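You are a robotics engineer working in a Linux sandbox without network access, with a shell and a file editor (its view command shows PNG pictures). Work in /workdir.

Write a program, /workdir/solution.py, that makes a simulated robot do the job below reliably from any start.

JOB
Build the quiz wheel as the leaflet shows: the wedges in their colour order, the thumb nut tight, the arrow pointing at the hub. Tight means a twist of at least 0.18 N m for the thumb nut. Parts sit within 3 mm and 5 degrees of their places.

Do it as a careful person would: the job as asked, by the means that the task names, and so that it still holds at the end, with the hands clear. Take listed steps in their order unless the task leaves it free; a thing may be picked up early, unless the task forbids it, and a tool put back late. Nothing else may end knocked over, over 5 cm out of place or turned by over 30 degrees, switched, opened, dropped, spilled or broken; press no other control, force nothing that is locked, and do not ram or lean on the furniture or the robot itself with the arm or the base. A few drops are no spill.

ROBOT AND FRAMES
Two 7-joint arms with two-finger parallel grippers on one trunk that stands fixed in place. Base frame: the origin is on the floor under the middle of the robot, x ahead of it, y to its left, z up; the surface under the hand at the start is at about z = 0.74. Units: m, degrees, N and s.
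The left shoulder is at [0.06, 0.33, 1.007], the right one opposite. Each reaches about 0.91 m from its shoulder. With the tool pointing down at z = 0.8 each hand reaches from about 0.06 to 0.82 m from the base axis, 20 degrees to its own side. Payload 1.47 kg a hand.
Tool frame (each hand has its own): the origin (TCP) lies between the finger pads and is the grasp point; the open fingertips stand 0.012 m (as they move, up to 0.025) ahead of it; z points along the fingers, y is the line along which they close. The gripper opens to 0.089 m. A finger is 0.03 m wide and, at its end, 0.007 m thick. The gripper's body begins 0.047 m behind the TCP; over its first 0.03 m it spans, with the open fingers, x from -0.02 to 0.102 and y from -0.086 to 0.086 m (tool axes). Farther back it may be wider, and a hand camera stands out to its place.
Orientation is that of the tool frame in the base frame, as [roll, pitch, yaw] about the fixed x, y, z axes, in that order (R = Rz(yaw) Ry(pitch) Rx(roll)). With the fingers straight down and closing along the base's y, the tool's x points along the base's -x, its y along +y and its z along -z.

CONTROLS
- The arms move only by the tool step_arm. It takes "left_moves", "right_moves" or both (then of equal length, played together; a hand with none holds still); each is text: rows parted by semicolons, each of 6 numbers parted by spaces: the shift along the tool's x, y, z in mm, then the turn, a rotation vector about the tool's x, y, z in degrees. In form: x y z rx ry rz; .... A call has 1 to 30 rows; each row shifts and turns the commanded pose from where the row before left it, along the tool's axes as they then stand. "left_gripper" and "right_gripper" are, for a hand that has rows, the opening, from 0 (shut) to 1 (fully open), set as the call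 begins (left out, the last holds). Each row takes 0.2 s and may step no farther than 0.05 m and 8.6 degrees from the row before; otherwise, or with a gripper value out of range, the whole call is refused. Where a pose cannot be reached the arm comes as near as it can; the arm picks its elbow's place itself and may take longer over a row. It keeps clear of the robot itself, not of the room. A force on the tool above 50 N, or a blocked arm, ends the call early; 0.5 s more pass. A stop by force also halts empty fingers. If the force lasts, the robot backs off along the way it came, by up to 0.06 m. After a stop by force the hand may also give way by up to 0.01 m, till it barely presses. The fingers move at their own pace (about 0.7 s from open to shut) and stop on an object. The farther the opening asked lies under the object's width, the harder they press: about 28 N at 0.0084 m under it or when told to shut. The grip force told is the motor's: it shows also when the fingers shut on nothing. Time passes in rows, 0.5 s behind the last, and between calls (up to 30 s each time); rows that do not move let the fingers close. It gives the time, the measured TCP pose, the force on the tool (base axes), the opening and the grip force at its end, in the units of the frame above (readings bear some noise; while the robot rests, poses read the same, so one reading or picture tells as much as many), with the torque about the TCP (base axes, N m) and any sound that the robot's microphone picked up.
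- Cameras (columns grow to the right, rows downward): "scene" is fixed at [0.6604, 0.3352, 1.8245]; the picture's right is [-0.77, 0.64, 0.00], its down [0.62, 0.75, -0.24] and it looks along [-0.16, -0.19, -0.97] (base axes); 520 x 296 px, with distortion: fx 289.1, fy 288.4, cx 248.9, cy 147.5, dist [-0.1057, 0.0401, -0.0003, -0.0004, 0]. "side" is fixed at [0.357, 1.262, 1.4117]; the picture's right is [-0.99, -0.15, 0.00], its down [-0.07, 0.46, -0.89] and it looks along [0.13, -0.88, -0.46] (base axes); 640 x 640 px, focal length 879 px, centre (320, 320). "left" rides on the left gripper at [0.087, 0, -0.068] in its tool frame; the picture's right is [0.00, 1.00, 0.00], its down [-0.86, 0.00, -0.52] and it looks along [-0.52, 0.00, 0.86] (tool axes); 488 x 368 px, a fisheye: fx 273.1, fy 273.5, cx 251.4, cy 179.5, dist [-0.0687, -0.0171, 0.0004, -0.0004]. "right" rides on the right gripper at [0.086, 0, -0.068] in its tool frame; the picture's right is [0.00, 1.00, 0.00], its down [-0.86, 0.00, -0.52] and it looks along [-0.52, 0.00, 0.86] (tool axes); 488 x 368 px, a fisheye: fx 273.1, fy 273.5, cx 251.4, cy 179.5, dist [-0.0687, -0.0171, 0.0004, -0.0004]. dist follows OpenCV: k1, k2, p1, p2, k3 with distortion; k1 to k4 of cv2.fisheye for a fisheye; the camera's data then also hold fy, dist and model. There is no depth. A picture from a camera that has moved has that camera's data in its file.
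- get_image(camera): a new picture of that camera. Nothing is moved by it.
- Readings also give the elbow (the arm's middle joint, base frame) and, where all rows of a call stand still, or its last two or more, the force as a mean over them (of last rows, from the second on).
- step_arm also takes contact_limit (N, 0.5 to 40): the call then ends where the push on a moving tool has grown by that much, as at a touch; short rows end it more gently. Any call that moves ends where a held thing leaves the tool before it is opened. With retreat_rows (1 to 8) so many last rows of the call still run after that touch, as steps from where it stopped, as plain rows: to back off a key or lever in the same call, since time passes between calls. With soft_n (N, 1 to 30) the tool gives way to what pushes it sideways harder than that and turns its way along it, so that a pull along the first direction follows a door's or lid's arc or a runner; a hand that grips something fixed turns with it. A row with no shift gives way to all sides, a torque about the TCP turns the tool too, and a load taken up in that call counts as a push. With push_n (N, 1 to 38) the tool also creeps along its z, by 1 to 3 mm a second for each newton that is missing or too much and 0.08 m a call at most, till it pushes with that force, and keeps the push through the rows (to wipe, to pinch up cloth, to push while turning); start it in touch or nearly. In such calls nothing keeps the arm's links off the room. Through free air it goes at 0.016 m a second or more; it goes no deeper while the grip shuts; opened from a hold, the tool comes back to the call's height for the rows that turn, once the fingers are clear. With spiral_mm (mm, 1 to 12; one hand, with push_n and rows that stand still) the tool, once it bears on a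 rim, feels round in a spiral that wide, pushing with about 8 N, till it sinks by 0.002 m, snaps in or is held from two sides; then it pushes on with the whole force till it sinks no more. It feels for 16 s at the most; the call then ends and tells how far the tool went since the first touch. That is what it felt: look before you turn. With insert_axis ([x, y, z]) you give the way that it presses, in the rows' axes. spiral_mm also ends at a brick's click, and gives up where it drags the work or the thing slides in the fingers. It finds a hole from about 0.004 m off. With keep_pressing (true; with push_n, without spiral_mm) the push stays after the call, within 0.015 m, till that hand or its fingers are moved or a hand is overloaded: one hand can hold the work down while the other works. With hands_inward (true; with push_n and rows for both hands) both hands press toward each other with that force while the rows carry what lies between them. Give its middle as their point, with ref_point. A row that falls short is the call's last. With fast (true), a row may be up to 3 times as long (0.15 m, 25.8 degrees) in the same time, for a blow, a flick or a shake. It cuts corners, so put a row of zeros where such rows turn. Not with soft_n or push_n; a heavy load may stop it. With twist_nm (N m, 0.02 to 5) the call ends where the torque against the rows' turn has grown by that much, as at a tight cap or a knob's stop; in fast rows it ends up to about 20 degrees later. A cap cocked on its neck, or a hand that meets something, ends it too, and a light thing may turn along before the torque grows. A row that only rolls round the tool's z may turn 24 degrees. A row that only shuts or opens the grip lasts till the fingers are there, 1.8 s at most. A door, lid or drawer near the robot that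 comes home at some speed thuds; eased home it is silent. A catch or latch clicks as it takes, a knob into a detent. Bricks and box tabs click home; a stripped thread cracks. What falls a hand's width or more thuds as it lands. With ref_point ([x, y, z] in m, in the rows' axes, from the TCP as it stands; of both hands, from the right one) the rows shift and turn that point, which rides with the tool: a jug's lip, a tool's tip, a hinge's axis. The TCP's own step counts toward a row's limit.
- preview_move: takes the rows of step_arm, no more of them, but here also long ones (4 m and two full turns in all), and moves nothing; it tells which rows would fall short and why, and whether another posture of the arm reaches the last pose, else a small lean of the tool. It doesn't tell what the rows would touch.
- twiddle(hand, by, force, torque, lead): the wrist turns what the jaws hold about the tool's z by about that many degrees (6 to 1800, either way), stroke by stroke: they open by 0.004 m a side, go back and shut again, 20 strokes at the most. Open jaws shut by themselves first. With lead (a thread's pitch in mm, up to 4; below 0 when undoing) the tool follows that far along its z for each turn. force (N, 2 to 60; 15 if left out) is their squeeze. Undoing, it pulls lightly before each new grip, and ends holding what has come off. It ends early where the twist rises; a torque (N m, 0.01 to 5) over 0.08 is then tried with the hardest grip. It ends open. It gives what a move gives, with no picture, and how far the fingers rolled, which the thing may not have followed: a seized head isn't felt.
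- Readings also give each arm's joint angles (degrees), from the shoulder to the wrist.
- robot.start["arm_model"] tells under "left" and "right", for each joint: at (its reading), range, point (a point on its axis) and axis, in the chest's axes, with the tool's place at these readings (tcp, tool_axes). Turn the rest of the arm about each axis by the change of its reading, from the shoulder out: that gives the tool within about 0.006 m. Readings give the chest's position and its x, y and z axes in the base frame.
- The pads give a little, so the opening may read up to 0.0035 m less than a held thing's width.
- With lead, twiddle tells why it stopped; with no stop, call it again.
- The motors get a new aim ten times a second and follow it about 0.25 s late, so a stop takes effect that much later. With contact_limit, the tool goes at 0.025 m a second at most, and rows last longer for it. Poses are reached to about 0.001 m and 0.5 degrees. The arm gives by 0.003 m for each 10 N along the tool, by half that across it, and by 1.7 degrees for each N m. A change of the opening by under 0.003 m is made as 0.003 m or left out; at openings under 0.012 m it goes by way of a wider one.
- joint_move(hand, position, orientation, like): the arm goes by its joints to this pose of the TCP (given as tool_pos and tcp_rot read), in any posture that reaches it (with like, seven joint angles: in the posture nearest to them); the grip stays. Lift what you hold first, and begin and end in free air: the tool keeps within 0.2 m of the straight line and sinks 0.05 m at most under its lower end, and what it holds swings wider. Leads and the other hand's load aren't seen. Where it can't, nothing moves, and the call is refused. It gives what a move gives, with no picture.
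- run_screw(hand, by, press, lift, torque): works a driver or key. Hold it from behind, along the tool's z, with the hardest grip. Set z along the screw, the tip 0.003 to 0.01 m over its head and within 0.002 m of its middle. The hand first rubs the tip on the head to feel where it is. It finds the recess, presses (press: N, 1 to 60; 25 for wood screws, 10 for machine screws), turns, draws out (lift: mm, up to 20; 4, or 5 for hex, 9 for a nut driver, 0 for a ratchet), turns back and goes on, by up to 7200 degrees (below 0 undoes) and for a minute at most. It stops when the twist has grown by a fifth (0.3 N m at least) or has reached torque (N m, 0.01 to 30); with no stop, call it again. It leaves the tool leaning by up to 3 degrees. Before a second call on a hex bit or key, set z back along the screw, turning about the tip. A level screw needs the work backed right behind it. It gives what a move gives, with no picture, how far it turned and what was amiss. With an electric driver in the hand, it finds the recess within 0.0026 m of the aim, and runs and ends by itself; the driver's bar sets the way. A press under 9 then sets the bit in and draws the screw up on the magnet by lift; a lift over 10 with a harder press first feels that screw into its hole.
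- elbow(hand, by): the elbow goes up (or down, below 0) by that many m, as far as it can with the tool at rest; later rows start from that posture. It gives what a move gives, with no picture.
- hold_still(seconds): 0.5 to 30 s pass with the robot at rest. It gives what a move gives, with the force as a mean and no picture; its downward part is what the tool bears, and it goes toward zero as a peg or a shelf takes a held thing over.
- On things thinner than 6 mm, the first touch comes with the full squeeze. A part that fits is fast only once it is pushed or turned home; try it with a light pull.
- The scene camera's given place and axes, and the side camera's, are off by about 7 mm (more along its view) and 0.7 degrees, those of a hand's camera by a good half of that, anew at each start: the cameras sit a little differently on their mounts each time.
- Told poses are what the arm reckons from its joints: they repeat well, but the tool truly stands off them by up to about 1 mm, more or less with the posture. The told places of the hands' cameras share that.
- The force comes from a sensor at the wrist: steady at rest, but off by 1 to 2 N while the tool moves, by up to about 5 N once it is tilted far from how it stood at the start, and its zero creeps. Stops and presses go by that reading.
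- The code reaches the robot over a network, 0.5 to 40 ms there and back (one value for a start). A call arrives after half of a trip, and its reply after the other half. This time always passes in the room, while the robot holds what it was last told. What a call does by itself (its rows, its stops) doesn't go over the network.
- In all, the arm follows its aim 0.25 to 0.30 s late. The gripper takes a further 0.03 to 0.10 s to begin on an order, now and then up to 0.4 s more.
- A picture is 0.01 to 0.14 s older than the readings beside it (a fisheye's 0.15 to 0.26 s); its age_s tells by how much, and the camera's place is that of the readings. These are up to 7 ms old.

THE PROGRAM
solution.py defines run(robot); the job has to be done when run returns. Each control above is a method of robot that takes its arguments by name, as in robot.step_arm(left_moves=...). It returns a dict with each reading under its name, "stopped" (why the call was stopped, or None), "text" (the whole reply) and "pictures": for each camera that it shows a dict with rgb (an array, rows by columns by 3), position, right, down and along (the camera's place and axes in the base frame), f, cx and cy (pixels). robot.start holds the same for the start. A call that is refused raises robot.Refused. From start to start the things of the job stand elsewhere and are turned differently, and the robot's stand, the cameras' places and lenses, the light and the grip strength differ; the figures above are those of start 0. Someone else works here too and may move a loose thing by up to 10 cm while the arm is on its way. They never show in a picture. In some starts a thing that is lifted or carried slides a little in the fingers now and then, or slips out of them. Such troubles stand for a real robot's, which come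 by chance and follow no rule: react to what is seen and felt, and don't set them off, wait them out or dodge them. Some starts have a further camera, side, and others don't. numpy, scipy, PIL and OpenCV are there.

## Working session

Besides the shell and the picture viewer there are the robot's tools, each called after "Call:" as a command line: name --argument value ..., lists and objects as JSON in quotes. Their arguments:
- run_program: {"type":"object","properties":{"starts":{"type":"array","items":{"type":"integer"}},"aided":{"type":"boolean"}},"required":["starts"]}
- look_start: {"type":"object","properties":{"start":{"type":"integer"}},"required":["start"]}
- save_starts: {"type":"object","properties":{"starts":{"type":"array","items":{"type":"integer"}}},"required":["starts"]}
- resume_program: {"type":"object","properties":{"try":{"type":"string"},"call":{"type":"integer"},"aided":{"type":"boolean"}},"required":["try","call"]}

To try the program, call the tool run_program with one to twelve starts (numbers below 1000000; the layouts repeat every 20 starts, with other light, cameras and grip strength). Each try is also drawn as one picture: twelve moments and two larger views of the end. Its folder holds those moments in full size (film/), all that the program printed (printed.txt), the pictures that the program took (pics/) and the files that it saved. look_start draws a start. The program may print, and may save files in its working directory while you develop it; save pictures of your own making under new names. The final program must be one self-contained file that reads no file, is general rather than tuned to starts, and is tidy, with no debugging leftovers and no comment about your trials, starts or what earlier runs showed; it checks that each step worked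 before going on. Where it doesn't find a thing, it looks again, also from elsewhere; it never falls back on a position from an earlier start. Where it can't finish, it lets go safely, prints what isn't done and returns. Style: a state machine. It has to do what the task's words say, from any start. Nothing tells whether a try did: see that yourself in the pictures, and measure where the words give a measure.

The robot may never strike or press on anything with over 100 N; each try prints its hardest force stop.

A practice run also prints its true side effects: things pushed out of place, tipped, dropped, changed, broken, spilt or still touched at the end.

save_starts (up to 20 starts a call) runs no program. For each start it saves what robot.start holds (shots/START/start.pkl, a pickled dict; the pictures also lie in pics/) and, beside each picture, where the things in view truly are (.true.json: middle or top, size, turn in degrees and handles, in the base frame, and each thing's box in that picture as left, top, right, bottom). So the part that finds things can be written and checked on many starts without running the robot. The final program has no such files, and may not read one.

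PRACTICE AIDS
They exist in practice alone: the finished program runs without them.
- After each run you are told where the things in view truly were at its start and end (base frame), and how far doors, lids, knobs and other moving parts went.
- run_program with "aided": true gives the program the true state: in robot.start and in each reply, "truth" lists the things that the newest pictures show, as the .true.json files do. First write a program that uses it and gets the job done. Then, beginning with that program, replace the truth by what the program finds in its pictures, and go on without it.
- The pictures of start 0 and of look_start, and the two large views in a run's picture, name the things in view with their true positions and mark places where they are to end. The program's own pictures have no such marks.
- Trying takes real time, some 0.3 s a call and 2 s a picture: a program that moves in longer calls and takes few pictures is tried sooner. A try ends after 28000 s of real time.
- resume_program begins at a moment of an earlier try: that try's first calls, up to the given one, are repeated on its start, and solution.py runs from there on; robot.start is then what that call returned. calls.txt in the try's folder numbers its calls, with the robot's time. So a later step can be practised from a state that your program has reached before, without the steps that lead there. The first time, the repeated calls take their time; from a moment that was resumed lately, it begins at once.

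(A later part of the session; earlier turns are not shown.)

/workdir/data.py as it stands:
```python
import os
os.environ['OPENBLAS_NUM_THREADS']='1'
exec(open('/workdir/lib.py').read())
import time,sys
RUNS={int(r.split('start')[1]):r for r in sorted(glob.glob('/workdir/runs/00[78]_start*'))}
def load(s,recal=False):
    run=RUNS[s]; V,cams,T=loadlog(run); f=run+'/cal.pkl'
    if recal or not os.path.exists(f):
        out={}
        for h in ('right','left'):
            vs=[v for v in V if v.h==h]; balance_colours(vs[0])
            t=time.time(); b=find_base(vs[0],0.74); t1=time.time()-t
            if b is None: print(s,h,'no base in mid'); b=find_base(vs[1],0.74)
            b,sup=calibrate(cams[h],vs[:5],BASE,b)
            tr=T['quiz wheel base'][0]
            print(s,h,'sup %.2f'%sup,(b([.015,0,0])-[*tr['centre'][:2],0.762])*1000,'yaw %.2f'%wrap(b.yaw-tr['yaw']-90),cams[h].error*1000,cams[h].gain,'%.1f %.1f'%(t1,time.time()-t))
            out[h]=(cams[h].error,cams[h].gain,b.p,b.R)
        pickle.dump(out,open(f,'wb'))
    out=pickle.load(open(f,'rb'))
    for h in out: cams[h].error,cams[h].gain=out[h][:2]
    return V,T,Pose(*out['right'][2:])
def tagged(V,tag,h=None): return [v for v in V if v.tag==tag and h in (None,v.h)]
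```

Call:
run_program --starts '[323,324,327,329,331,333,334,338,336,330,326,320]' --aided true

```text
start 323: the program ran to its end; ended at 1075 s after 578 calls; force stops 0; side effects: none; picture: runs/044_start323/film.png
truly, at the start (base frame, m): quiz wheel base middle [0.516, -0.058, 0.782], turned -91.0 degrees; bearing collar middle [0.509, -0.185, 0.754], turned -99.0 degrees; wheel dish middle [0.595, -0.348, 0.767], turned 87.0 degrees; blue wedge middle [0.657, 0.245, 0.761], turned -87.0 degrees; yellow wedge middle [0.666, 0.146, 0.761], turned -86.0 degrees; red wedge middle [0.446, 0.111, 0.761], turned 122.0 degrees; green wedge middle [0.462, 0.228, 0.761], turned -79.0 degrees; blue wedge middle [0.559, 0.237, 0.761], turned -94.0 degrees; yellow wedge middle [0.568, 0.137, 0.761], turned -88.0 degrees; red wedge middle [0.555, 0.41, 0.758], turned -149.0 degrees; green wedge middle [0.454, 0.374, 0.761], turned -165.0 degrees; hub disc middle [0.589, -0.205, 0.756], turned 70.0 degrees; arrow pointer middle [0.432, -0.436, 0.791], turned 177.0 degrees; thumb nut middle [0.457, -0.354, 0.76], turned -58.0 degrees; wedge board middle [0.56, 0.237, 0.744], turned -85.0 degrees; wheel parts board middle [0.555, -0.345, 0.758], turned -93.0 degrees
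truly, at the end (base frame, m): quiz wheel base middle [0.516, -0.058, 0.782], turned -91.0 degrees; bearing collar middle [0.501, -0.058, 0.768], turned 4.0 degrees; wheel dish middle [0.5, -0.058, 0.789], turned 125.0 degrees; blue wedge middle [0.557, -0.062, 0.792], turned -96.0 degrees; yellow wedge middle [0.538, -0.102, 0.792], turned -140.0 degrees; red wedge middle [0.505, 0.0, 0.792], turned -5.0 degrees; green wedge middle [0.544, -0.02, 0.792], turned -50.0 degrees; blue wedge middle [0.444, -0.053, 0.792], turned 86.0 degrees; yellow wedge middle [0.464, -0.014, 0.792], turned 40.0 degrees; red wedge middle [0.496, -0.115, 0.792], turned 175.0 degrees; green wedge middle [0.457, -0.095, 0.792], turned 131.0 degrees; hub disc middle [0.501, -0.057, 0.81], turned 133.0 degrees; arrow pointer middle [0.605, -0.059, 0.781], turned -91.0 degrees; thumb nut middle [0.501, -0.058, 0.822], turned -62.0 degrees; wheel parts board middle [0.555, -0.345, 0.758], turned -93.0 degrees; wedge board middle [0.56, 0.237, 0.744], turned -85.0 degrees
The wheel is built.

start 324: the program ran to its end; ended at 1089 s after 577 calls; force stops 0; side effects: none; picture: runs/044_start324/film.png
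truly, at the start (base frame, m): quiz wheel base middle [0.57, -0.005, 0.782], turned -87.0 degrees; bearing collar middle [0.531, -0.151, 0.758], turned -130.0 degrees; wheel dish middle [0.65, -0.292, 0.767], turned 90.0 degrees; blue wedge middle [0.733, 0.281, 0.761], turned -179.0 degrees; yellow wedge middle [0.712, 0.188, 0.761], turned -91.0 degrees; red wedge middle [0.501, 0.158, 0.761], turned 90.0 degrees; green wedge middle [0.517, 0.29, 0.761], turned -85.0 degrees; blue wedge middle [0.615, 0.289, 0.761], turned -100.0 degrees; yellow wedge middle [0.62, 0.151, 0.761], turned 171.0 degrees; red wedge middle [0.599, 0.463, 0.758], turned 173.0 degrees; green wedge middle [0.473, 0.413, 0.761], turned -7.0 degrees; hub disc middle [0.457, -0.248, 0.755], turned 40.0 degrees; arrow pointer middle [0.475, -0.431, 0.766], turned 125.0 degrees; thumb nut middle [0.479, -0.321, 0.761], turned 11.0 degrees; wheel parts board middle [0.61, -0.292, 0.758], turned -90.0 degrees; wedge board middle [0.616, 0.289, 0.744], turned -91.0 degrees
truly, at the end (base frame, m): quiz wheel base middle [0.57, -0.005, 0.782], turned -88.0 degrees; bearing collar middle [0.555, -0.006, 0.768], turned -88.0 degrees; wheel dish middle [0.554, -0.006, 0.789], turned 134.0 degrees; blue wedge middle [0.611, -0.004, 0.792], turned -87.0 degrees; yellow wedge middle [0.595, -0.046, 0.792], turned -134.0 degrees; red wedge middle [0.556, -0.063, 0.792], turned -179.0 degrees; green wedge middle [0.593, 0.036, 0.792], turned -41.0 degrees; blue wedge middle [0.496, -0.009, 0.792], turned 93.0 degrees; yellow wedge middle [0.511, 0.032, 0.792], turned 48.0 degrees; red wedge middle [0.551, 0.051, 0.792], turned 3.0 degrees; green wedge middle [0.515, -0.049, 0.792], turned 137.0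 degrees; hub disc middle [0.555, -0.006, 0.81], turned 46.0 degrees; arrow pointer middle [0.659, -0.001, 0.781], turned -88.0 degrees; thumb nut middle [0.555, -0.006, 0.822], turned 36.0 degrees; wheel parts board middle [0.61, -0.292, 0.758], turned -90.0 degrees; wedge board middle [0.616, 0.289, 0.744], turned -91.0 degrees
The wheel is built.

start 327: the program ran to its end; ended at 1121 s after 597 calls; force stops 0; side effects: none; picture: runs/044_start327/film.png
truly, at the start (base frame, m): quiz wheel base middle [0.539, 0.005, 0.782], turned -87.0 degrees; bearing collar middle [0.398, -0.155, 0.754], turned -87.0 degrees; wheel dish middle [0.599, -0.281, 0.767], turned 92.0 degrees; blue wedge middle [0.652, 0.268, 0.761], turned -97.0 degrees; yellow wedge middle [0.667, 0.161, 0.761], turned -115.0 degrees; red wedge middle [0.448, 0.186, 0.761], turned -104.0 degrees; green wedge middle [0.457, 0.286, 0.761], turned -90.0 degrees; blue wedge middle [0.555, 0.277, 0.761], turned -105.0 degrees; yellow wedge middle [0.545, 0.177, 0.761], turned -98.0 degrees; red wedge middle [0.585, 0.389, 0.761], turned 143.0 degrees; green wedge middle [0.473, 0.479, 0.753], turned -165.0 degrees; hub disc middle [0.402, -0.233, 0.755], turned 131.0 degrees; arrow pointer middle [0.444, -0.384, 0.791], turned -178.0 degrees; thumb nut middle [0.416, -0.303, 0.76], turned -73.0 degrees; wedge board middle [0.555, 0.277, 0.744], turned -95.0 degrees; wheel parts board middle [0.559, -0.283, 0.758], turned -88.0 degrees
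truly, at the end (base frame, m): quiz wheel base middle [0.538, 0.005, 0.782], turned -87.0 degrees; bearing collar middle [0.523, 0.004, 0.768], turned -75.0 degrees; wheel dish middle [0.523, 0.004, 0.789], turned 133.0 degrees; blue wedge middle [0.579, 0.004, 0.792], turned -90.0 degrees; yellow wedge middle [0.563, -0.036, 0.792], turned -135.0 degrees; red wedge middle [0.522, -0.053, 0.792], turned 179.0 degrees; green wedge middle [0.563, 0.045, 0.792], turned -45.0 degrees; blue wedge middle [0.465, 0.005, 0.792], turned 90.0 degrees; yellow wedge middle [0.482, 0.045, 0.792], turned 45.0 degrees; red wedge middle [0.523, 0.061, 0.792], turned 0.0 degrees; green wedge middle [0.482, -0.036, 0.792], turned 135.0 degrees; hub disc middle [0.523, 0.005, 0.81], turned 135.0 degrees; arrow pointer middle [0.627, 0.009, 0.781], turned -87.0 degrees; thumb nut middle [0.523, 0.004, 0.822], turned -50.0 degrees; wheel parts board middle [0.558, -0.283, 0.758], turned -88.0 degrees; wedge board middle [0.555, 0.277, 0.744], turned -95.0 degrees
The wheel is built.

start 329: the program ran to its end; ended at 1332 s after 712 calls; force stops 0; side effects: none; picture: runs/044_start329/film.png
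truly, at the start (base frame, m): quiz wheel base middle [0.497, -0.065, 0.782], turned -93.0 degrees; bearing collar middle [0.418, -0.213, 0.758], turned 128.0 degrees; wheel dish middle [0.548, -0.349, 0.767], turned 92.0 degrees; blue wedge middle [0.622, 0.233, 0.761], turned -94.0 degrees; yellow wedge middle [0.618, 0.133, 0.761], turned -93.0 degrees; red wedge middle [0.374, 0.099, 0.761], turned -77.0 degrees; green wedge middle [0.426, 0.241, 0.761], turned -87.0 degrees; blue wedge middle [0.524, 0.237, 0.761], turned -102.0 degrees; yellow wedge middle [0.52, 0.137, 0.761], turned -95.0 degrees; red wedge middle [0.528, 0.337, 0.761], turned -92.0 degrees; green wedge middle [0.403, 0.342, 0.761], turned 107.0 degrees; hub disc middle [0.391, -0.282, 0.756], turned 155.0 degrees; arrow pointer middle [0.393, -0.45, 0.791], turned -178.0 degrees; thumb nut middle [0.369, -0.384, 0.76], turned 178.0 degrees; wedge board middle [0.525, 0.237, 0.744], turned -92.0 degrees; wheel parts board middle [0.508, -0.35, 0.758], turned -88.0 degrees
truly, at the end (base frame, m): quiz wheel base middle [0.534, -0.029, 0.782], turned -93.0 degrees; bearing collar middle [0.519, -0.028, 0.768], turned -172.0 degrees; wheel dish middle [0.519, -0.028, 0.789], turned 130.0 degrees; blue wedge middle [0.575, -0.033, 0.792], turned -96.0 degrees; yellow wedge middle [0.554, -0.073, 0.792], turned -143.0 degrees; red wedge middle [0.511, -0.084, 0.792], turned 173.0 degrees; green wedge middle [0.473, -0.062, 0.792], turned 128.0 degrees; blue wedge middle [0.462, -0.02, 0.792], turned 83.0 degrees; yellow wedge middle [0.484, 0.018, 0.792], turned 38.0 degrees; red wedge middle [0.526, 0.03, 0.792], turned -6.0 degrees; green wedge middle [0.564, 0.009, 0.792], turned -51.0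 degrees; hub disc middle [0.519, -0.028, 0.81], turned 106.0 degrees; arrow pointer middle [0.623, -0.033, 0.781], turned -93.0 degrees; thumb nut middle [0.519, -0.028, 0.822], turned -151.0 degrees; wheel parts board middle [0.508, -0.35, 0.758], turned -88.0 degrees; wedge board middle [0.525, 0.237, 0.744], turned -92.0 degrees
Setback while trying to find the base and the parts: the views of the base do not agree.
Setback while trying to put the hub disc on: the disc is not where it was.
Setback while trying to put the hub disc on: the disc slipped out of the fingers.
Setback while trying to put the hub disc on: the disc slipped out of the fingers.
The wheel is built.

start 331: the program ran to its end; ended at 1227 s after 647 calls; force stops 0; side effects: none; picture: runs/044_start331/film.png
truly, at the start (base frame, m): quiz wheel base middle [0.571, -0.001, 0.782], turned -85.0 degrees; bearing collar middle [0.458, -0.142, 0.754], turned 130.0 degrees; wheel dish middle [0.65, -0.292, 0.767], turned 90.0 degrees; blue wedge middle [0.745, 0.292, 0.761], turned -146.0 degrees; yellow wedge middle [0.707, 0.188, 0.761], turned -90.0 degrees; red wedge middle [0.501, 0.185, 0.761], turned 50.0 degrees; green wedge middle [0.511, 0.288, 0.761], turned -84.0 degrees; blue wedge middle [0.623, 0.288, 0.761], turned -166.0 degrees; yellow wedge middle [0.609, 0.188, 0.761], turned -93.0 degrees; red wedge middle [0.659, 0.451, 0.759], turned -32.0 degrees; green wedge middle [0.52, 0.463, 0.758], turned -16.0 degrees; hub disc middle [0.492, -0.252, 0.756], turned 90.0 degrees; arrow pointer middle [0.492, -0.389, 0.791], turned -180.0 degrees; thumb nut middle [0.492, -0.322, 0.76], turned 90.0 degrees; wheel parts board middle [0.61, -0.292,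 0.758], turned -90.0 degrees; wedge board middle [0.61, 0.288, 0.744], turned -90.0 degrees
truly, at the end (base frame, m): quiz wheel base middle [0.571, -0.001, 0.782], turned -85.0 degrees; bearing collar middle [0.556, -0.002, 0.768], turned -148.0 degrees; wheel dish middle [0.556, -0.002, 0.789], turned 114.0 degrees; blue wedge middle [0.613, 0.002, 0.792], turned -85.0 degrees; yellow wedge middle [0.598, -0.04, 0.792], turned -131.0 degrees; red wedge middle [0.558, -0.058, 0.792], turned -176.0 degrees; green wedge middle [0.593, 0.042, 0.792], turned -40.0 degrees; blue wedge middle [0.498, -0.005, 0.792], turned 94.0 degrees; yellow wedge middle [0.512, 0.036, 0.792], turned 49.0 degrees; red wedge middle [0.552, 0.055, 0.792], turned 5.0 degrees; green wedge middle [0.517, -0.044, 0.792], turned 139.0 degrees; hub disc middle [0.557, -0.002, 0.81], turned 55.0 degrees; arrow pointer middle [0.66, 0.007, 0.781], turned -85.0 degrees; thumb nut middle [0.556, -0.002, 0.822], turned 52.0 degrees; wheel parts board middle [0.61, -0.292, 0.758], turned -90.0 degrees; wedge board middle [0.61, 0.288, 0.744], turned -90.0 degrees
Setback while trying to put the dish on the axle: the dish slipped out of the fingers.
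Setback while trying to stand the arrow in its socket: the arrow slipped out of the fingers.
The wheel is built.

start 333: the program ran to its end; ended at 1184 s after 622 calls; force stops 0; side effects: none; picture: runs/044_start333/film.png
truly, at the start (base frame, m): quiz wheel base middle [0.415, 0.048, 0.782], turned -90.0 degrees; bearing collar middle [0.304, -0.109, 0.758], turned -116.0 degrees; wheel dish middle [0.459, -0.245, 0.767], turned 88.0 degrees; blue wedge middle [0.517, 0.317, 0.761], turned -84.0 degrees; yellow wedge middle [0.5, 0.2, 0.761], turned 163.0 degrees; red wedge middle [0.293, 0.242, 0.761], turned -101.0 degrees; green wedge middle [0.298, 0.342, 0.761], turned -87.0 degrees; blue wedge middle [0.395, 0.337, 0.761], turned -102.0 degrees; yellow wedge middle [0.391, 0.237, 0.761], turned -95.0 degrees; red wedge middle [0.458, 0.496, 0.759], turned -92.0 degrees; green wedge middle [0.296, 0.472, 0.761], turned 13.0 degrees; hub disc middle [0.303, -0.199, 0.756], turned 88.0 degrees; arrow pointer middle [0.429, -0.091, 0.753], turned 175.0 degrees; thumb nut middle [0.317, -0.26, 0.76], turned 141.0 degrees; wedge board middle [0.396, 0.337, 0.744], turned -93.0 degrees; quiz wheel leaflet middle [0.765, 0.109, 0.873], turned -93.0 degrees
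truly, at the end (base frame, m): quiz wheel base middle [0.342, 0.064, 0.782], turned -91.0 degrees; bearing collar middle [0.327, 0.064, 0.768], turned -137.0 degrees; wheel dish middle [0.327, 0.064, 0.789], turned 128.0 degrees; blue wedge middle [0.384, 0.063, 0.792], turned -92.0 degrees; yellow wedge middle [0.366, 0.022, 0.792], turned -138.0 degrees; red wedge middle [0.328, 0.122, 0.792], turned -1.0 degrees; green wedge middle [0.284, 0.026, 0.792], turned 133.0 degrees; blue wedge middle [0.269, 0.067, 0.792], turned 88.0 degrees; yellow wedge middle [0.288, 0.106, 0.792], turned 43.0 degrees; red wedge middle [0.323, 0.007, 0.792], turned 178.0 degrees; green wedge middle [0.368, 0.104, 0.792], turned -47.0 degrees; hub disc middle [0.327, 0.065, 0.81], turned -172.0 degrees; arrow pointer middle [0.431, 0.062, 0.781], turned -91.0 degrees; thumb nut middle [0.327, 0.064, 0.822], turned 147.0 degrees; wedge board middle [0.396, 0.337, 0.744], turned -93.0 degrees; wheel parts board middle [0.419, -0.244, 0.758], turned -92.0 degrees
Setback while trying to find the base and the parts: the views of the base do not agree.
The wheel is built.

start 334: the program ran to its end; ended at 1179 s after 631 calls; force stops 0; side effects: none; picture: runs/044_start334/film.png
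truly, at the start (base frame, m): quiz wheel base middle [0.51, 0.048, 0.782], turned -88.0 degrees; bearing collar middle [0.558, -0.087, 0.758], turned -170.0 degrees; wheel dish middle [0.541, -0.222, 0.767], turned 95.0 degrees; blue wedge middle [0.626, 0.34, 0.761], turned -90.0 degrees; yellow wedge middle [0.628, 0.24, 0.761], turned -89.0 degrees; red wedge middle [0.418, 0.203, 0.761], turned 83.0 degrees; green wedge middle [0.43, 0.334, 0.761], turned -83.0 degrees; blue wedge middle [0.528, 0.337, 0.761], turned -98.0 degrees; yellow wedge middle [0.53, 0.237, 0.761], turned -91.0 degrees; red wedge middle [0.554, 0.495, 0.76], turned -11.0 degrees; green wedge middle [0.388, 0.475, 0.761], turned -123.0 degrees; hub disc middle [0.38, -0.196, 0.756], turned 95.0 degrees; arrow pointer middle [0.393, -0.333, 0.791], turned -175.0 degrees; thumb nut middle [0.36, -0.276, 0.76], turned -145.0 degrees; wheel parts board middle [0.501, -0.225, 0.758], turned -85.0 degrees; wedge board middle [0.528, 0.337, 0.744], turned -88.0 degrees
truly, at the end (base frame, m): quiz wheel base middle [0.569, 0.03, 0.782], turned -87.0 degrees; bearing collar middle [0.554, 0.029, 0.768], turned 156.0 degrees; wheel dish middle [0.554, 0.029, 0.789], turned 118.0 degrees; blue wedge middle [0.497, 0.026, 0.792], turned 93.0 degrees; yellow wedge middle [0.511, 0.068, 0.792], turned 49.0 degrees; red wedge middle [0.551, 0.087, 0.792], turned 4.0 degrees; green wedge middle [0.515, -0.013, 0.792], turned 138.0 degrees; blue wedge middle [0.611, 0.032, 0.792], turned -88.0 degrees; yellow wedge middle [0.596, -0.009, 0.792], turned -133.0 degrees; red wedge middle [0.556, -0.028, 0.792], turned -177.0 degrees; green wedge middle [0.592, 0.073, 0.792], turned -41.0 degrees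; hub disc middle [0.554, 0.029, 0.81], turned 78.0 degrees; arrow pointer middle [0.658, 0.034, 0.782], turned -87.0 degrees; thumb nut middle [0.554, 0.029, 0.822], turned -131.0 degrees; wedge board middle [0.528, 0.337, 0.744], turned -88.0 degrees; wheel parts board middle [0.501, -0.225, 0.758], turned -85.0 degrees
Setback while trying to find the base and the parts: the views of the base do not agree.
The wheel is built.

start 338: the program ran to its end; ended at 1165 s after 626 calls; force stops 0; side effects: none; picture: runs/044_start338/film.png
truly, at the start (base frame, m): quiz wheel base middle [0.436, 0.04, 0.782], turned -90.0 degrees; bearing collar middle [0.492, -0.083, 0.754], turned -145.0 degrees; wheel dish middle [0.45, -0.242, 0.767], turned 90.0 degrees; blue wedge middle [0.507, 0.338, 0.761], turned -92.0 degrees; yellow wedge middle [0.53, 0.234, 0.761], turned -159.0 degrees; red wedge middle [0.316, 0.198, 0.761], turned 87.0 degrees; green wedge middle [0.311, 0.338, 0.761], turned -84.0 degrees; blue wedge middle [0.409, 0.338, 0.761], turned -99.0 degrees; yellow wedge middle [0.409, 0.238, 0.761], turned -93.0 degrees; red wedge middle [0.459, 0.44, 0.761], turned -80.0 degrees; green wedge middle [0.337, 0.495, 0.76], turned -44.0 degrees; hub disc middle [0.292, -0.202, 0.756], turned 90.0 degrees; arrow pointer middle [0.304, -0.41, 0.751], turned 170.0 degrees; thumb nut middle [0.27, -0.322, 0.76], turned 179.0 degrees; wedge board middle [0.41, 0.338, 0.744], turned -90.0 degrees; quiz wheel leaflet middle [0.723, 0.114, 0.873], turned -82.0 degrees
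truly, at the end (base frame, m): quiz wheel base middle [0.436, 0.041, 0.782], turned -90.0 degrees; bearing collar middle [0.42, 0.041, 0.768], turned 12.0 degrees; wheel dish middle [0.42, 0.041, 0.789], turned 129.0 degrees; blue wedge middle [0.363, 0.046, 0.792], turned 86.0 degrees; yellow wedge middle [0.457, -0.003, 0.792], turned -140.0 degrees; red wedge middle [0.425, 0.098, 0.792], turned -3.0 degrees; green wedge middle [0.464, 0.079, 0.792], turned -48.0 degrees; blue wedge middle [0.477, 0.037, 0.792], turned -95.0 degrees; yellow wedge middle [0.383, 0.085, 0.792], turned 41.0 degrees; red wedge middle [0.416, -0.015, 0.792], turned 175.0 degrees; green wedge middle [0.377, 0.004, 0.792], turned 130.0 degrees; hub disc middle [0.421, 0.041, 0.81], turned 50.0 degrees; arrow pointer middle [0.525, 0.041, 0.781], turned -90.0 degrees; thumb nut middle [0.421, 0.041, 0.822], turned -105.0 degrees; wedge board middle [0.41, 0.338, 0.744], turned -90.0 degrees; wheel parts board middle [0.41, -0.242, 0.758], turned -90.0 degrees
The wheel is built.

start 336: the program ran to its end; ended at 1184 s after 615 calls; force stops 0; side effects: none; picture: runs/044_start336/film.png
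truly, at the start (base frame, m): quiz wheel base middle [0.379, 0.08, 0.782], turned -94.0 degrees; bearing collar middle [0.423, -0.058, 0.758], turned 83.0 degrees; wheel dish middle [0.45, -0.192, 0.767], turned 90.0 degrees; blue wedge middle [0.507, 0.388, 0.761], turned -92.0 degrees; yellow wedge middle [0.526, 0.275, 0.761], turned 43.0 degrees; red wedge middle [0.312, 0.288, 0.761], turned -98.0 degrees; green wedge middle [0.312, 0.388, 0.761], turned -84.0 degrees; blue wedge middle [0.41, 0.388, 0.761], turned -99.0 degrees; yellow wedge middle [0.409, 0.288, 0.761], turned -93.0 degrees; red wedge middle [0.416, 0.591, 0.753], turned 18.0 degrees; green wedge middle [0.268, 0.563, 0.758], turned 2.0 degrees; hub disc middle [0.253, -0.142, 0.754], turned 77.0 degrees; arrow pointer middle [0.308, -0.335, 0.753], turned 158.0 degrees; thumb nut middle [0.292, -0.222, 0.76], turned 90.0 degrees; wedge board middle [0.41, 0.388, 0.744], turned -90.0 degrees; quiz wheel leaflet middle [0.731, 0.105, 0.873], turned -90.0 degrees
truly, at the end (base frame, m): quiz wheel base middle [0.379, 0.08, 0.782], turned -94.0 degrees; bearing collar middle [0.363, 0.082, 0.768], turned 79.0 degrees; wheel dish middle [0.363, 0.081, 0.789], turned 126.0 degrees; blue wedge middle [0.306, 0.088, 0.792], turned 84.0 degrees; yellow wedge middle [0.398, 0.037, 0.792], turned -141.0 degrees; red wedge middle [0.356, 0.025, 0.792], turned 174.0 degrees; green wedge middle [0.318, 0.046, 0.792], turned 129.0 degrees; blue wedge middle [0.42, 0.076, 0.792], turned -96.0 degrees; yellow wedge middle [0.326, 0.126, 0.792], turned 39.0 degrees; red wedge middle [0.369, 0.139, 0.792], turned -4.0 degrees; green wedge middle [0.407, 0.119, 0.792], turned -50.0 degrees; hub disc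 middle [0.364, 0.082, 0.81], turned 95.0 degrees; arrow pointer middle [0.467, 0.074, 0.781], turned -94.0 degrees; thumb nut middle [0.364, 0.081, 0.822], turned 105.0 degrees; wedge board middle [0.41, 0.388, 0.744], turned -90.0 degrees; wheel parts board middle [0.41, -0.192, 0.758], turned -90.0 degrees
Setback while trying to stand the arrow in its socket: the arrow slipped out of the fingers.
The wheel is built.

start 330: the program ran to its end; ended at 1273 s after 668 calls; force stops 0; side effects: none; picture: runs/044_start330/film.png
truly, at the start (base frame, m): quiz wheel base middle [0.435, 0.031, 0.782], turned -90.0 degrees; bearing collar middle [0.321, -0.109, 0.758], turned -87.0 degrees; wheel dish middle [0.45, -0.251, 0.767], turned 88.0 degrees; blue wedge middle [0.511, 0.332, 0.761], turned -91.0 degrees; yellow wedge middle [0.532, 0.207, 0.761], turned 144.0 degrees; red wedge middle [0.316, 0.229, 0.761], turned -97.0 degrees; green wedge middle [0.315, 0.329, 0.761], turned -84.0 degrees; blue wedge middle [0.413, 0.33, 0.761], turned -98.0 degrees; yellow wedge middle [0.414, 0.23, 0.761], turned -92.0 degrees; red wedge middle [0.437, 0.554, 0.753], turned -96.0 degrees; green wedge middle [0.278, 0.481, 0.761], turned 133.0 degrees; hub disc middle [0.43, -0.096, 0.756], turned 5.0 degrees; arrow pointer middle [0.246, -0.307, 0.753], turned 9.0 degrees; thumb nut middle [0.311, -0.221, 0.76], turned 102.0 degrees; wedge board middle [0.413, 0.33, 0.744], turned -89.0 degrees; quiz wheel leaflet middle [0.753, 0.03, 0.873], turned -88.0 degrees
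truly, at the end (base frame, m): quiz wheel base middle [0.377, 0.066, 0.782], turned -90.0 degrees; bearing collar middle [0.362, 0.066, 0.768], turned -66.0 degrees; wheel dish middle [0.362, 0.066, 0.789], turned 127.0 degrees; blue wedge middle [0.304, 0.069, 0.792], turned 87.0 degrees; yellow wedge middle [0.399, 0.023, 0.792], turned -140.0 degrees; red wedge middle [0.357, 0.009, 0.792], turned 176.0 degrees; green wedge middle [0.318, 0.028, 0.792], turned 131.0 degrees; blue wedge middle [0.419, 0.063, 0.792], turned -93.0 degrees; yellow wedge middle [0.323, 0.109, 0.792], turned 43.0 degrees; red wedge middle [0.364, 0.124, 0.792], turned -2.0 degrees; green wedge middle [0.404, 0.105, 0.792], turned -46.0 degrees; hub disc middle [0.362, 0.066, 0.81], turned 131.0 degrees; arrow pointer middle [0.466, 0.065, 0.781], turned -90.0 degrees; thumb nut middle [0.362, 0.066, 0.822], turned 157.0 degrees; wedge board middle [0.413, 0.33, 0.744], turned -89.0 degrees; wheel parts board middle [0.41, -0.25, 0.758], turned -92.0 degrees
Setback while trying to find the base and the parts: something is in the left hand's way.
Setback while trying to lay the wedges in their colour order: the green wedge does not go into the dish.
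Setback while trying to lay the wedges in their colour order: the green wedge does not go into the dish.
Setback while trying to lay the wedges in their colour order: the green wedge does not go into the dish.
The wheel is built.

start 326: the program ran to its end; ended at 1214 s after 633 calls; force stops 0; side effects: none; picture: runs/044_start326/film.png
truly, at the start (base frame, m): quiz wheel base middle [0.503, -0.003, 0.782], turned -93.0 degrees; bearing collar middle [0.401, -0.132, 0.753], turned 66.0 degrees; wheel dish middle [0.55, -0.292, 0.767], turned 90.0 degrees; blue wedge middle [0.6, 0.278, 0.761], turned -96.0 degrees; yellow wedge middle [0.593, 0.179, 0.761], turned -95.0 degrees; red wedge middle [0.357, 0.2, 0.761], turned 176.0 degrees; green wedge middle [0.405, 0.293, 0.761], turned -89.0 degrees; blue wedge middle [0.502, 0.286, 0.761], turned -104.0 degrees; yellow wedge middle [0.495, 0.186, 0.761], turned -97.0 degrees; red wedge middle [0.516, 0.424, 0.761], turned -133.0 degrees; green wedge middle [0.395, 0.433, 0.761], turned -150.0 degrees; hub disc middle [0.392, -0.252, 0.756], turned 90.0 degrees; arrow pointer middle [0.36, -0.453, 0.754], turned 69.0 degrees; thumb nut middle [0.392, -0.322, 0.76], turned 90.0 degrees; wheel parts board middle [0.51, -0.292, 0.758], turned -90.0 degrees
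truly, at the end (base frame, m): quiz wheel base middle [0.46, 0.026, 0.782], turned -96.0 degrees; bearing collar middle [0.445, 0.028, 0.768], turned -33.0 degrees; wheel dish middle [0.445, 0.028, 0.789], turned 127.0 degrees; blue wedge middle [0.388, 0.032, 0.792], turned 85.0 degrees; yellow wedge middle [0.482, -0.017, 0.792], turned -141.0 degrees; red wedge middle [0.449, 0.086, 0.792], turned -4.0 degrees; green wedge middle [0.401, -0.01, 0.792], turned 130.0 degrees; blue wedge middle [0.502, 0.023, 0.792], turned -95.0 degrees; yellow wedge middle [0.408, 0.071, 0.792], turned 41.0 degrees; red wedge middle [0.44, -0.03, 0.792], turned 174.0 degrees; green wedge middle [0.488, 0.066, 0.792], turned -48.0 degrees; hub disc middle [0.445, 0.027, 0.81], turned 65.0 degrees; arrow pointer middle [0.548, 0.017, 0.781], turned -96.0 degrees; thumb nut middle [0.445, 0.027, 0.822], turned 119.0 degrees; wheel parts board middle [0.51, -0.292, 0.758], turned -90.0 degrees; wedge board middle [0.503, 0.286, 0.744], turned -94.0 degrees
Setback while trying to find the base and the parts: the views of the base do not agree.
Setback while trying to find the base and the parts: the views of the base do not agree.
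The wheel is built.

start 320: the program ran to its end; ended at 1150 s after 605 calls; force stops 0; side effects: none; picture: runs/044_start320/film.png
truly, at the start (base frame, m): quiz wheel base middle [0.564, 0.042, 0.782], turned -88.0 degrees; bearing collar middle [0.557, -0.099, 0.758], turned -115.0 degrees; wheel dish middle [0.62, -0.242, 0.767], turned 89.0 degrees; blue wedge middle [0.657, 0.338, 0.761], turned -92.0 degrees; yellow wedge middle [0.685, 0.195, 0.761], turned 22.0 degrees; red wedge middle [0.462, 0.238, 0.761], turned -98.0 degrees; green wedge middle [0.462, 0.338, 0.761], turned -84.0 degrees; blue wedge middle [0.56, 0.338, 0.761], turned -99.0 degrees; yellow wedge middle [0.559, 0.238, 0.761], turned -93.0 degrees; red wedge middle [0.607, 0.499, 0.76], turned -64.0 degrees; green wedge middle [0.453, 0.481, 0.761], turned 46.0 degrees; hub disc middle [0.621, -0.087, 0.756], turned -79.0 degrees; arrow pointer middle [0.431, -0.375, 0.755], turned -56.0 degrees; thumb nut middle [0.483, -0.322, 0.76], turned -40.0 degrees; wheel parts board middle [0.58, -0.241, 0.758], turned -91.0 degrees; wedge board middle [0.56, 0.338, 0.744], turned -90.0 degrees
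truly, at the end (base frame, m): quiz wheel base middle [0.564, 0.043, 0.782], turned -88.0 degrees; bearing collar middle [0.548, 0.042, 0.768], turned -35.0 degrees; wheel dish middle [0.548, 0.042, 0.789], turned 111.0 degrees; blue wedge middle [0.491, 0.043, 0.792], turned 90.0 degrees; yellow wedge middle [0.588, 0.002, 0.792], turned -135.0 degrees; red wedge middle [0.548, -0.015, 0.792], turned 180.0 degrees; green wedge middle [0.508, 0.002, 0.792], turned 135.0 degrees; blue wedge middle [0.605, 0.043, 0.792], turned -90.0 degrees; yellow wedge middle [0.509, 0.083, 0.792], turned 45.0 degrees; red wedge middle [0.549, 0.1, 0.792], turned 0.0 degrees; green wedge middle [0.589, 0.084, 0.792], turned -45.0 degrees; hub disc middle [0.549, 0.042, 0.81], turned 40.0 degrees; arrow pointer middle [0.653, 0.046, 0.781], turned -88.0 degrees; thumb nut middle [0.549, 0.042, 0.822], turned -60.0 degrees; wedge board middle [0.56, 0.338, 0.744], turned -90.0 degrees; wheel parts board middle [0.58, -0.241, 0.758], turned -91.0 degrees
Setback while trying to lay the wedges in their colour order: the yellow wedge is not where it was.
Setback while trying to stand the arrow in its socket: the arrow has shifted in the fingers.
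The wheel is built.
```

```bash
cd /workdir; python3 sm.py 044 | cut -c1-520
```

```text
044_start320 ov4 lc0 SUR-6.3 SUR-6.5 spiral@COL COL-0.0 DIS-0.0 !WED:the yellow wedge is not where it was DIS1.1 pull:Y TIG8.5 r1090 r900 r40 T-0.24 TIG1.0 slid@ARR[-2.0, -1.1, 3.8][16.3, -2.5, -0.2] !ARR:the arrow has shifted in the fingers slid@ARR[-2.5, -1.0, 3.8][15.6, -2.9, -0.2] chk sup 0.80 n206 [-1.2 1.7 -0.3] [ 1.4 -0.8 -0.2]
044_start323 ov5 lc0 SUR-3.5 SUR-0.6 slid@COL[-1.1, 0.1, 1.4][0.3, -6.7, -6.2] spiral@COL COL0.3 DIS0.2 DIS1.3 pull:Y TIG8.4 r1090 r880 r85 T-0.27 TIG1.3 chk sup 0.79 n207 [-1. -1.7 -0.1] [-0.9 -0.7 -0.1]
044_start324 ov5 lc0 SUR10.6 SUR2.3 COL0.1 DIS0.4 DIS1.3 pull:Y TIG8.4 r1080 r910 r40 T-0.18 TIG1.4 chk sup 0.82 n196 [-1.1 -0.9 0.7] [-0.7 -0.8 -0.3]
044_start326 ov4 lc0 SUR-4.2 !SUR:the views of the base do not agree SUR-0.1 !SUR:the views of the base do not agree SUR-0.6 SUR2.6 COL0.1 DIS0.2 WED-2.1 DIS1.1 pull:Y TIG8.3 r1090 r910 r63 T-0.16 TIG1.2 chk sup 0.79 n203 [-1.9 1.5 0.1] [ 1.5 -0.2 0.2]
044_start327 ov5 lc0 SUR-6.3 SUR-0.3 COL-0.0 DIS0.1 slid@WED[-4.0, -0.8, 4.0][-0.6, 1.3, 1.2] slid@WED[0.7, -0.6, 2.5][-0.0, -6.0, 0.1] DIS1.1 pull:Y TIG8.6 r1060 r930 r182 T-0.09 TIG1.3 slid@ARR[-4.6, -0.8, 1.2][0.4, -2.3, -0.4] chk sup 0.76 n205 [-1. 2.1 0.6] [ 1.6 -1. -0.4]
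044_start329 ov5 lc1 SUR-4.2 SUR9.9 !SUR:the views of the base do not agree SUR0.1 SUR0.1 COL0.3 DIS0.2 !DIS:the disc is not where it was !DIS:the disc slipped out of the fingers !DIS:the disc slipped out of the fingers DIS1.3 pull:Y TIG8.5 r1090 r900 r63 T-0.14 TIG1.4 chk sup 0.79 n208 [ 0.1 -3.7 1.2] [-1.9 -1.5 0.1]
044_start330 ov5 lc0 SUR-1.2 SURway !SUR:something is in the left hand's way SUR0.2 SUR3.7 COL0.4 DIS0.3 slid@WED[0.6, 0.4, -1.3][-0.1, 6.7, 1.4] !WED:the green wedge does not go into the dish slid@WED[0.9, 0.4, -1.1][-0.1, 8.0, 1.2] !WED:the green wedge does not go into the dish slid@WED[0.8, 0.5, -0.9][-0.2, 8.0, 1.0] !WED:the green wedge does not go into the dish DIS1.3 pull:Y TIG8.3 r1050 r900 r110 T-0.16 TIG1.2 chk sup 0.79 n202 [-1.2 0. -0. ] [ 0.5 -1.1 0.1]
044_start331 ov7 lc0 SUR5.9 SUR0.6 COL0.3 !DIS:the dish slipped out of the fingers DIS0.3 WED-1.8 WED-2.1 slid@WED[-3.1, -0.2, 1.4][0.0, 1.2, -8.6] WED-2.1 DIS1.4 pull:Y TIG8.3 r1080 r900 r84 T-0.18 TIG1.3 !ARR:the arrow slipped out of the fingers chk sup 0.81 n188 [-1. -1.3 0.6] [-0.9 -0.6 -0.2]
044_start333 ov5 lc1 SUR-3.8 !SUR:the views of the base do not agree SUR-0.1 SUR-6.4 COL0.4 DIS0.2 WED-1.9 DIS1.2 pull:Y TIG8.4 r1050 r900 r84 T-0.2 TIG1.4 chk sup 0.83 n186 [-0.4 3.5 0.1] [ 2.2 -1.5 -0.2]
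044_start334 ov3 lc0 SUR6.3 SUR-2.7 !SUR:the views of the base do not agree SUR-0.1 SUR-1.4 slid@COL[-1.1, -0.6, -0.2][1.2, -4.3, 5.5] spiral@COL COL0.2 DIS0.3 WED-1.6 DIS1.1 pull:Y TIG8.4 r1090 r900 r63 T-0.04 TIG1.4 chk sup 0.77 n211 [-0.4 3.4 1.1] [ 2.1 -1.1 0.4]
044_start336 ov5 lc0 SUR-6.2 SUR-3.8 COL0.2 DIS0.2 WED-1.8 DIS1.4 pull:Y TIG8.4 r1050 r900 r84 T-0.24 TIG1.1 !ARR:the arrow slipped out of the fingers chk sup 0.85 n193 [-0.7 2.2 0.5] [ 1.7 -1. -0.1]
044_start338 ov6 lc0 SUR-2.3 SUR2.6 COL-0.1 DIS0.1 WED-1.9 DIS1.2 pull:Y TIG8.5 r1060 r900 r85 T-0.21 TIG1.1 chk sup 0.78 n204 [-0.3 2.2 0.6] [ 1.7 -1. -0.4]
```

```bash
cd /workdir && grep -n "SETBACK" -B14 runs/044_start330/trace.txt | cut -c1-230 | head -110
```

```text
5-   call 8 step_arm right {'contact_limit': 4} -> row 14 (right): touch [346.6 -13.6 786.4] F [-0.3, 0.4, 0.6] T [-0.07, -0.01, 0.0] w 0.0 t 23.3
6-   call 9 step_arm right {'push_n': 3} ->  [346.6 -13.5 786.4] F [-1.4, -1.0, 5.0] T [-0.13, 0.06, 0.02] w 0.0 t 24.2
7-  feel_top call 9 cpu 0.0 -1.2
8-   look #1 right
9-   look #2 right
10-   look #3 right
11-   look #4 right
12-   calibrate sup 1.00 [4.6 0.7 1.  0.7 3.7 1.8]
13-  learn_base call 22 cpu 1.6 ('right', '[419.9  31.2 762.1] yaw -0.2 tilt 0.0')
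14-   look #5 right
15-   look #6 right
16-  overlook call 28 cpu 5.5 (array([ 375., -259.,  740.]), '[ 409.7 -249.7  752. ] yaw -2.3 tilt 0.0', {'collar': [array([ 321., -109.,  752.])], 'dish': [array([ 450., -252.,  751.])], 'disc': [array([ 322., -109.,  747.])], 'n
17-   look #7 left
18-   call 34 step_arm left {'contact_limit': 6} -> row 6 (left): touch [350.6  80.8 846.9] F [-0.1, -0.1, 0.3] T [0.03, -0.01, 0.0] w 0.0 t 66.4
19:  feel_top SETBACK something is in the left hand's way
20:  learn_base SETBACK something is in the left hand's way
21:SETBACK SURVEY something is in the left hand's way
--
100-  plan_grip call 171 cpu 0.6 ('placing', 'cost 0.4 lean 1 roll 129 open 27', 'twist -0', 'tips', array([ 0. ,  0. , 12.5]))
101-   look #34 left
102-   fit take green sup 0.81 n86 moved [ 0.6 -0.3 -0.6] [0.8 0.7 0.1]
103-   call 176 step_arm left {'contact_limit': 4} -> row 15 (left): touch [283.9 486.1 783.4] F [0.3, 0.2, 0.1] T [-0.01, 0.04, 0.0] w 0.0265 t 303.8
104-   shut 0.0128 [284.  486.1 783.6] F [ 0.4 -0.1  0.9] T [-0.03  0.03  0.01]
105-  take call 177 cpu 0.1 ('green wedge', 0.0128, array([-0.2,  0. ,  0. ]))
106-   look #35 left
107-   fit measure_held green sup 0.94 n69 moved [-1.3 -0.   1.2] [-1.9 -6.4 -1.4]
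108-  measure_held call 182 cpu 0.2 (array([ 0.6,  0.4, -1.3]), array([-0.1,  6.7,  1.4]), 0.0128)
109-   fit follow_base group2 sup 0.85 n146 moved [-0.9 -0.8  0.1] [-0.  -0.   0.3]
110-   call 184 step_arm left {'contact_limit': 4} -> row 6 (left): touch [417.3 116.3 823.9] F [-0.1, -0.2, 0.7] T [0.03, -0.05, 0.0] w 0.0128 t 318.8
111-   call 185 step_arm left {'contact_limit': 4} ->  [401.4 100.3 825.2] F [-0.2, 0.0, -0.1] T [-0.03, 0.02, 0.0] w 0.0128 t 325.1
112-   call 186 step_arm left {'contact_limit': 4} ->  [399.   96.9 824.6] F [1.9, 2.0, -1.1] T [0.1, -0.08, 0.0] w 0.0128 t 327.2
113-   call 187 step_arm left {'contact_limit': 4} -> row 12 (left): touch [398.9  97.2 815.7] F [2.1, 1.2, -0.2] T [0.09, -0.1, 0.01] w 0.0128 t 330.1
114:SETBACK WEDGES the green wedge does not go into the dish
115-   look #36 right
116-   fit follow_base group2 sup 0.88 n274 moved [0.8 0.8 0. ] [-0.   0.  -0.2]
117-STATE WEDGES call 193 t 339.7
118-   look #37 left
119-   fit measure_held green sup 0.95 n69 moved [-0.2  0.1 -0.2] [-0.3 -1.3  0.2]
120-  measure_held call 198 cpu 0.0 (array([ 0.9,  0.4, -1.1]), array([-0.1,  8. ,  1.2]), 0.0128)
121-   fit follow_base group2 sup 0.63 n132 moved [-0.6 -1.   0.1] [-0.  -0.   0.4]
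122-   call 202 step_arm left {'contact_limit': 4} -> row 7 (left): touch [419.1 115.9 824.5] F [0.0, -0.2, 0.4] T [0.04, -0.05, 0.0] w 0.0128 t 354.3
123-   call 203 step_arm left {'contact_limit': 4} -> row 18 (left): touch [409.3 107.2 825.3] F [-0.6, 0.0, 3.4] T [0.0, -0.12, 0.0] w 0.0128 t 358.4
124-   call 204 step_arm left {'contact_limit': 4} -> row 4 (left): touch [409.4 106.7 825.3] F [-0.6, -0.5, 2.5] T [0.05, -0.1, -0.01] w 0.0128 t 359.7
125:SETBACK WEDGES the green wedge does not go into the dish
126-   look #38 right
127-   fit follow_base group2 sup 0.88 n274 moved [0.6 0.7 0. ] [-0.   0.  -0.4]
128-STATE WEDGES call 210 t 369.2
129-   look #39 left
130-   fit measure_held green sup 0.97 n70 moved [-0.1 -0.1 -0.2] [-0.   0.   0.2]
131-  measure_held call 215 cpu 0.0 (array([ 0.8,  0.5, -0.9]), array([-0.2,  8. ,  1. ]), 0.0128)
132-   fit follow_base group2 sup 0.66 n130 moved [-0.6 -1.2  0.1] [-0.  -0.   0.6]
133-   call 217 step_arm left {'contact_limit': 4} -> row 7 (left): touch [418.7 115.6 824.4] F [-0.1, 0.0, 0.2] T [0.01, -0.05, 0.0] w 0.0128 t 382.0
134-   call 218 step_arm left {'contact_limit': 4} -> row 17 (left): touch [410.5 107.3 825.1] F [-0.5, -0.5, 2.0] T [0.04, -0.06, -0.01] w 0.0128 t 385.9
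135-   call 219 step_arm left {'contact_limit': 4} -> row 4 (left): touch [411.  107.8 825.2] F [0.3, -0.1, 1.3] T [0.04, -0.05, 0.01] w 0.0128 t 387.3
136:SETBACK WEDGES the green wedge does not go into the dish
```

```bash
cd /workdir && cat vf.py | head -40; sed -n 136,175p runs/044_start330/trace.txt | cut -c1-220
```

```text
# vf.py run idx... : draw the fits made on these views
exec(open('data.py').read())
run='runs/'+sys.argv[1]; V,cams,T=loadlog(run); F=pickle.load(open(run+'/fits.pkl','rb'))
SH={'base':BASE,'collar':COLLAR,'disc':DISC,'nut':NUT,'dish':DISH,'arrow':ARROW,**WEDGES}
ims=[]
z=int(os.environ.get('Z',3)); box=int(os.environ.get('B',220))
for i in map(int,sys.argv[2:]):
    v=V[i]; v.camera.error,v.camera.gain=v.more
    th=[(SH[f[1]].using(f[7]),Pose(f[5],f[6])) for f in F if i in f[2] and f[1] in SH and f[0] not in('measure_held','follow_wheel') and (f[0]!='follow_base' or box>300)]
    if os.environ.get('RAW'):
        im=draw(v,[],z=z)
    else: im=draw(v,th,z=z)
    c=v.project(v.tool([0,0,0.02])) if not os.environ.get('C') else v.centre
    ims.append(cv2.getRectSubPix(im,(min(box,488)*z,min(box,368)*z),(float(round(c[0]*z)),float(round(min(c[1],368-min(box,368)/2)*z)))))
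sheet(ims,min(len(ims),int(os.environ.get('N',3))))
SETBACK WEDGES the green wedge does not go into the dish
   call 223 step_arm left {'contact_limit': 4} -> row 25 (left): touch [279.6 487.2 785.8] F [-0.9, 0.1, 2.3] T [0.02, 0.11, -0.02] w 0.0128 t 400.5
  let_go green wedge [-75.1 423.8  -9.7] yaw -136.8 tilt 1.4 F [-0.9  0.1  2.3] call 223
   look #40 left
   fit follow_base group2 sup 0.90 n272 moved [-0.1  1.2  0.1] [-0.   0.  -0.5]
STATE WEDGES call 229 t 411.2
   look #41 left
   look #42 left
  look_closely call 235 cpu 2.5 ('green wedge', '[284.  486.4 748.4] yaw -134.1 tilt 1.3')
  plan_grip call 235 cpu 0.5 ('placing', 'cost 0.4 lean 1 roll 131 open 27', 'twist -0', 'tips', array([ 0. ,  0. , 12.5]))
   look #43 left
   fit take green sup 0.87 n87 moved [ 0.9 -0.  -0.7] [ 0.9  0.8 -0. ]
   call 240 step_arm left {'contact_limit': 4} -> row 15 (left): touch [284.8 486.7 783.1] F [-0.2, -0.1, 0.3] T [0.02, 0.05, 0.0] w 0.0272 t 431.6
   shut 0.0128 [284.8 486.7 783.4] F [-0.2 -0.5  0.8] T [0.01 0.02 0.01]
  take call 241 cpu 0.1 ('green wedge', 0.0128, array([0.1, 0. , 0. ]))
   look #44 left
   fit measure_held green sup 0.91 n70 moved [-0.1  0.1 -0.5] [-0.4 -1.3  0.5]
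  measure_held call 246 cpu 0.0 (array([ 0.4, -0.1,  0.5]), array([-0.1,  1.3, -0.5]), 0.0128)
   fit follow_base group2 sup 0.75 n141 moved [-0.3 -0.9  0.6] [-0.  -0.   0.3]
   call 248 step_arm left {'contact_limit': 4} -> row 10 (left): touch [415.2 116.4 821.6] F [0.0, 0.2, 0.4] T [-0.01, 0.0, 0.0] w 0.0128 t 447.0
   call 249 step_arm left {'contact_limit': 4} ->  [399.5 100.6 821.6] F [0.2, -0.2, -0.2] T [0.03, 0.04, -0.02] w 0.0128 t 453.4
   call 250 step_arm left {'contact_limit': 4} ->  [396.3  96.9 821.7] F [1.9, 2.2, -0.5] T [0.07, 0.0, -0.01] w 0.0128 t 455.5
   call 251 step_arm left {'contact_limit': 4} -> row 10 (left): touch [396.   97.2 814.5] F [2.2, 1.8, 0.1] T [0.01, -0.04, 0.01] w 0.0128 t 458.1
  let_go green wedge [34.2 33.9 19.2] yaw 45.2 tilt 0.7 F [ 3.   2.4 -1.5] call 252
   look #45 left
   look #46 left
   fit follow_base group2 sup 0.88 n270 moved [0.4 1.4 0.1] [-0.   0.  -0.3]
  follow_wheel call 260 cpu 0.0 {0: '-0.9/3.2'}
   fit wedges green sup 1.00 n121 moved [-0.1 -0.3  0.4] [-0.3 -1.4 -0.1]
STATE WEDGES call 260 t 466.1
   look #47 left
   look #48 left
  look_closely call 269 cpu 2.2 ('red wedge', '[428.6 553.7 740.3] yaw -5.7 tilt 0.9')
  plan_grip call 269 cpu 0.4 ('placing', 'cost 0.0 lean 1 roll -67 open 27', 'twist 0', 'tips', array([ 0. ,  0. , 12.5]))
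   look #49 left
   fit take red sup 0.95 n96 moved [-0.2  0.8 -0.8] [-1.3  0.4  0.2]
   call 275 step_arm left {'contact_limit': 4} -> row 15 (left): touch [428.3 554.7 775.3] F [0.1, -0.3, 0.2] T [0.03, 0.04, 0.0] w 0.0265 t 490.4
   shut 0.0128 [428.4 554.8 775.6] F [ 0.1 -0.1  0.6] T [0.06 0.   0.01]
  take call 276 cpu 0.1 ('red wedge', 0.0128, array([-0.2,  0. ,  0. ]))
   look #50 left
```

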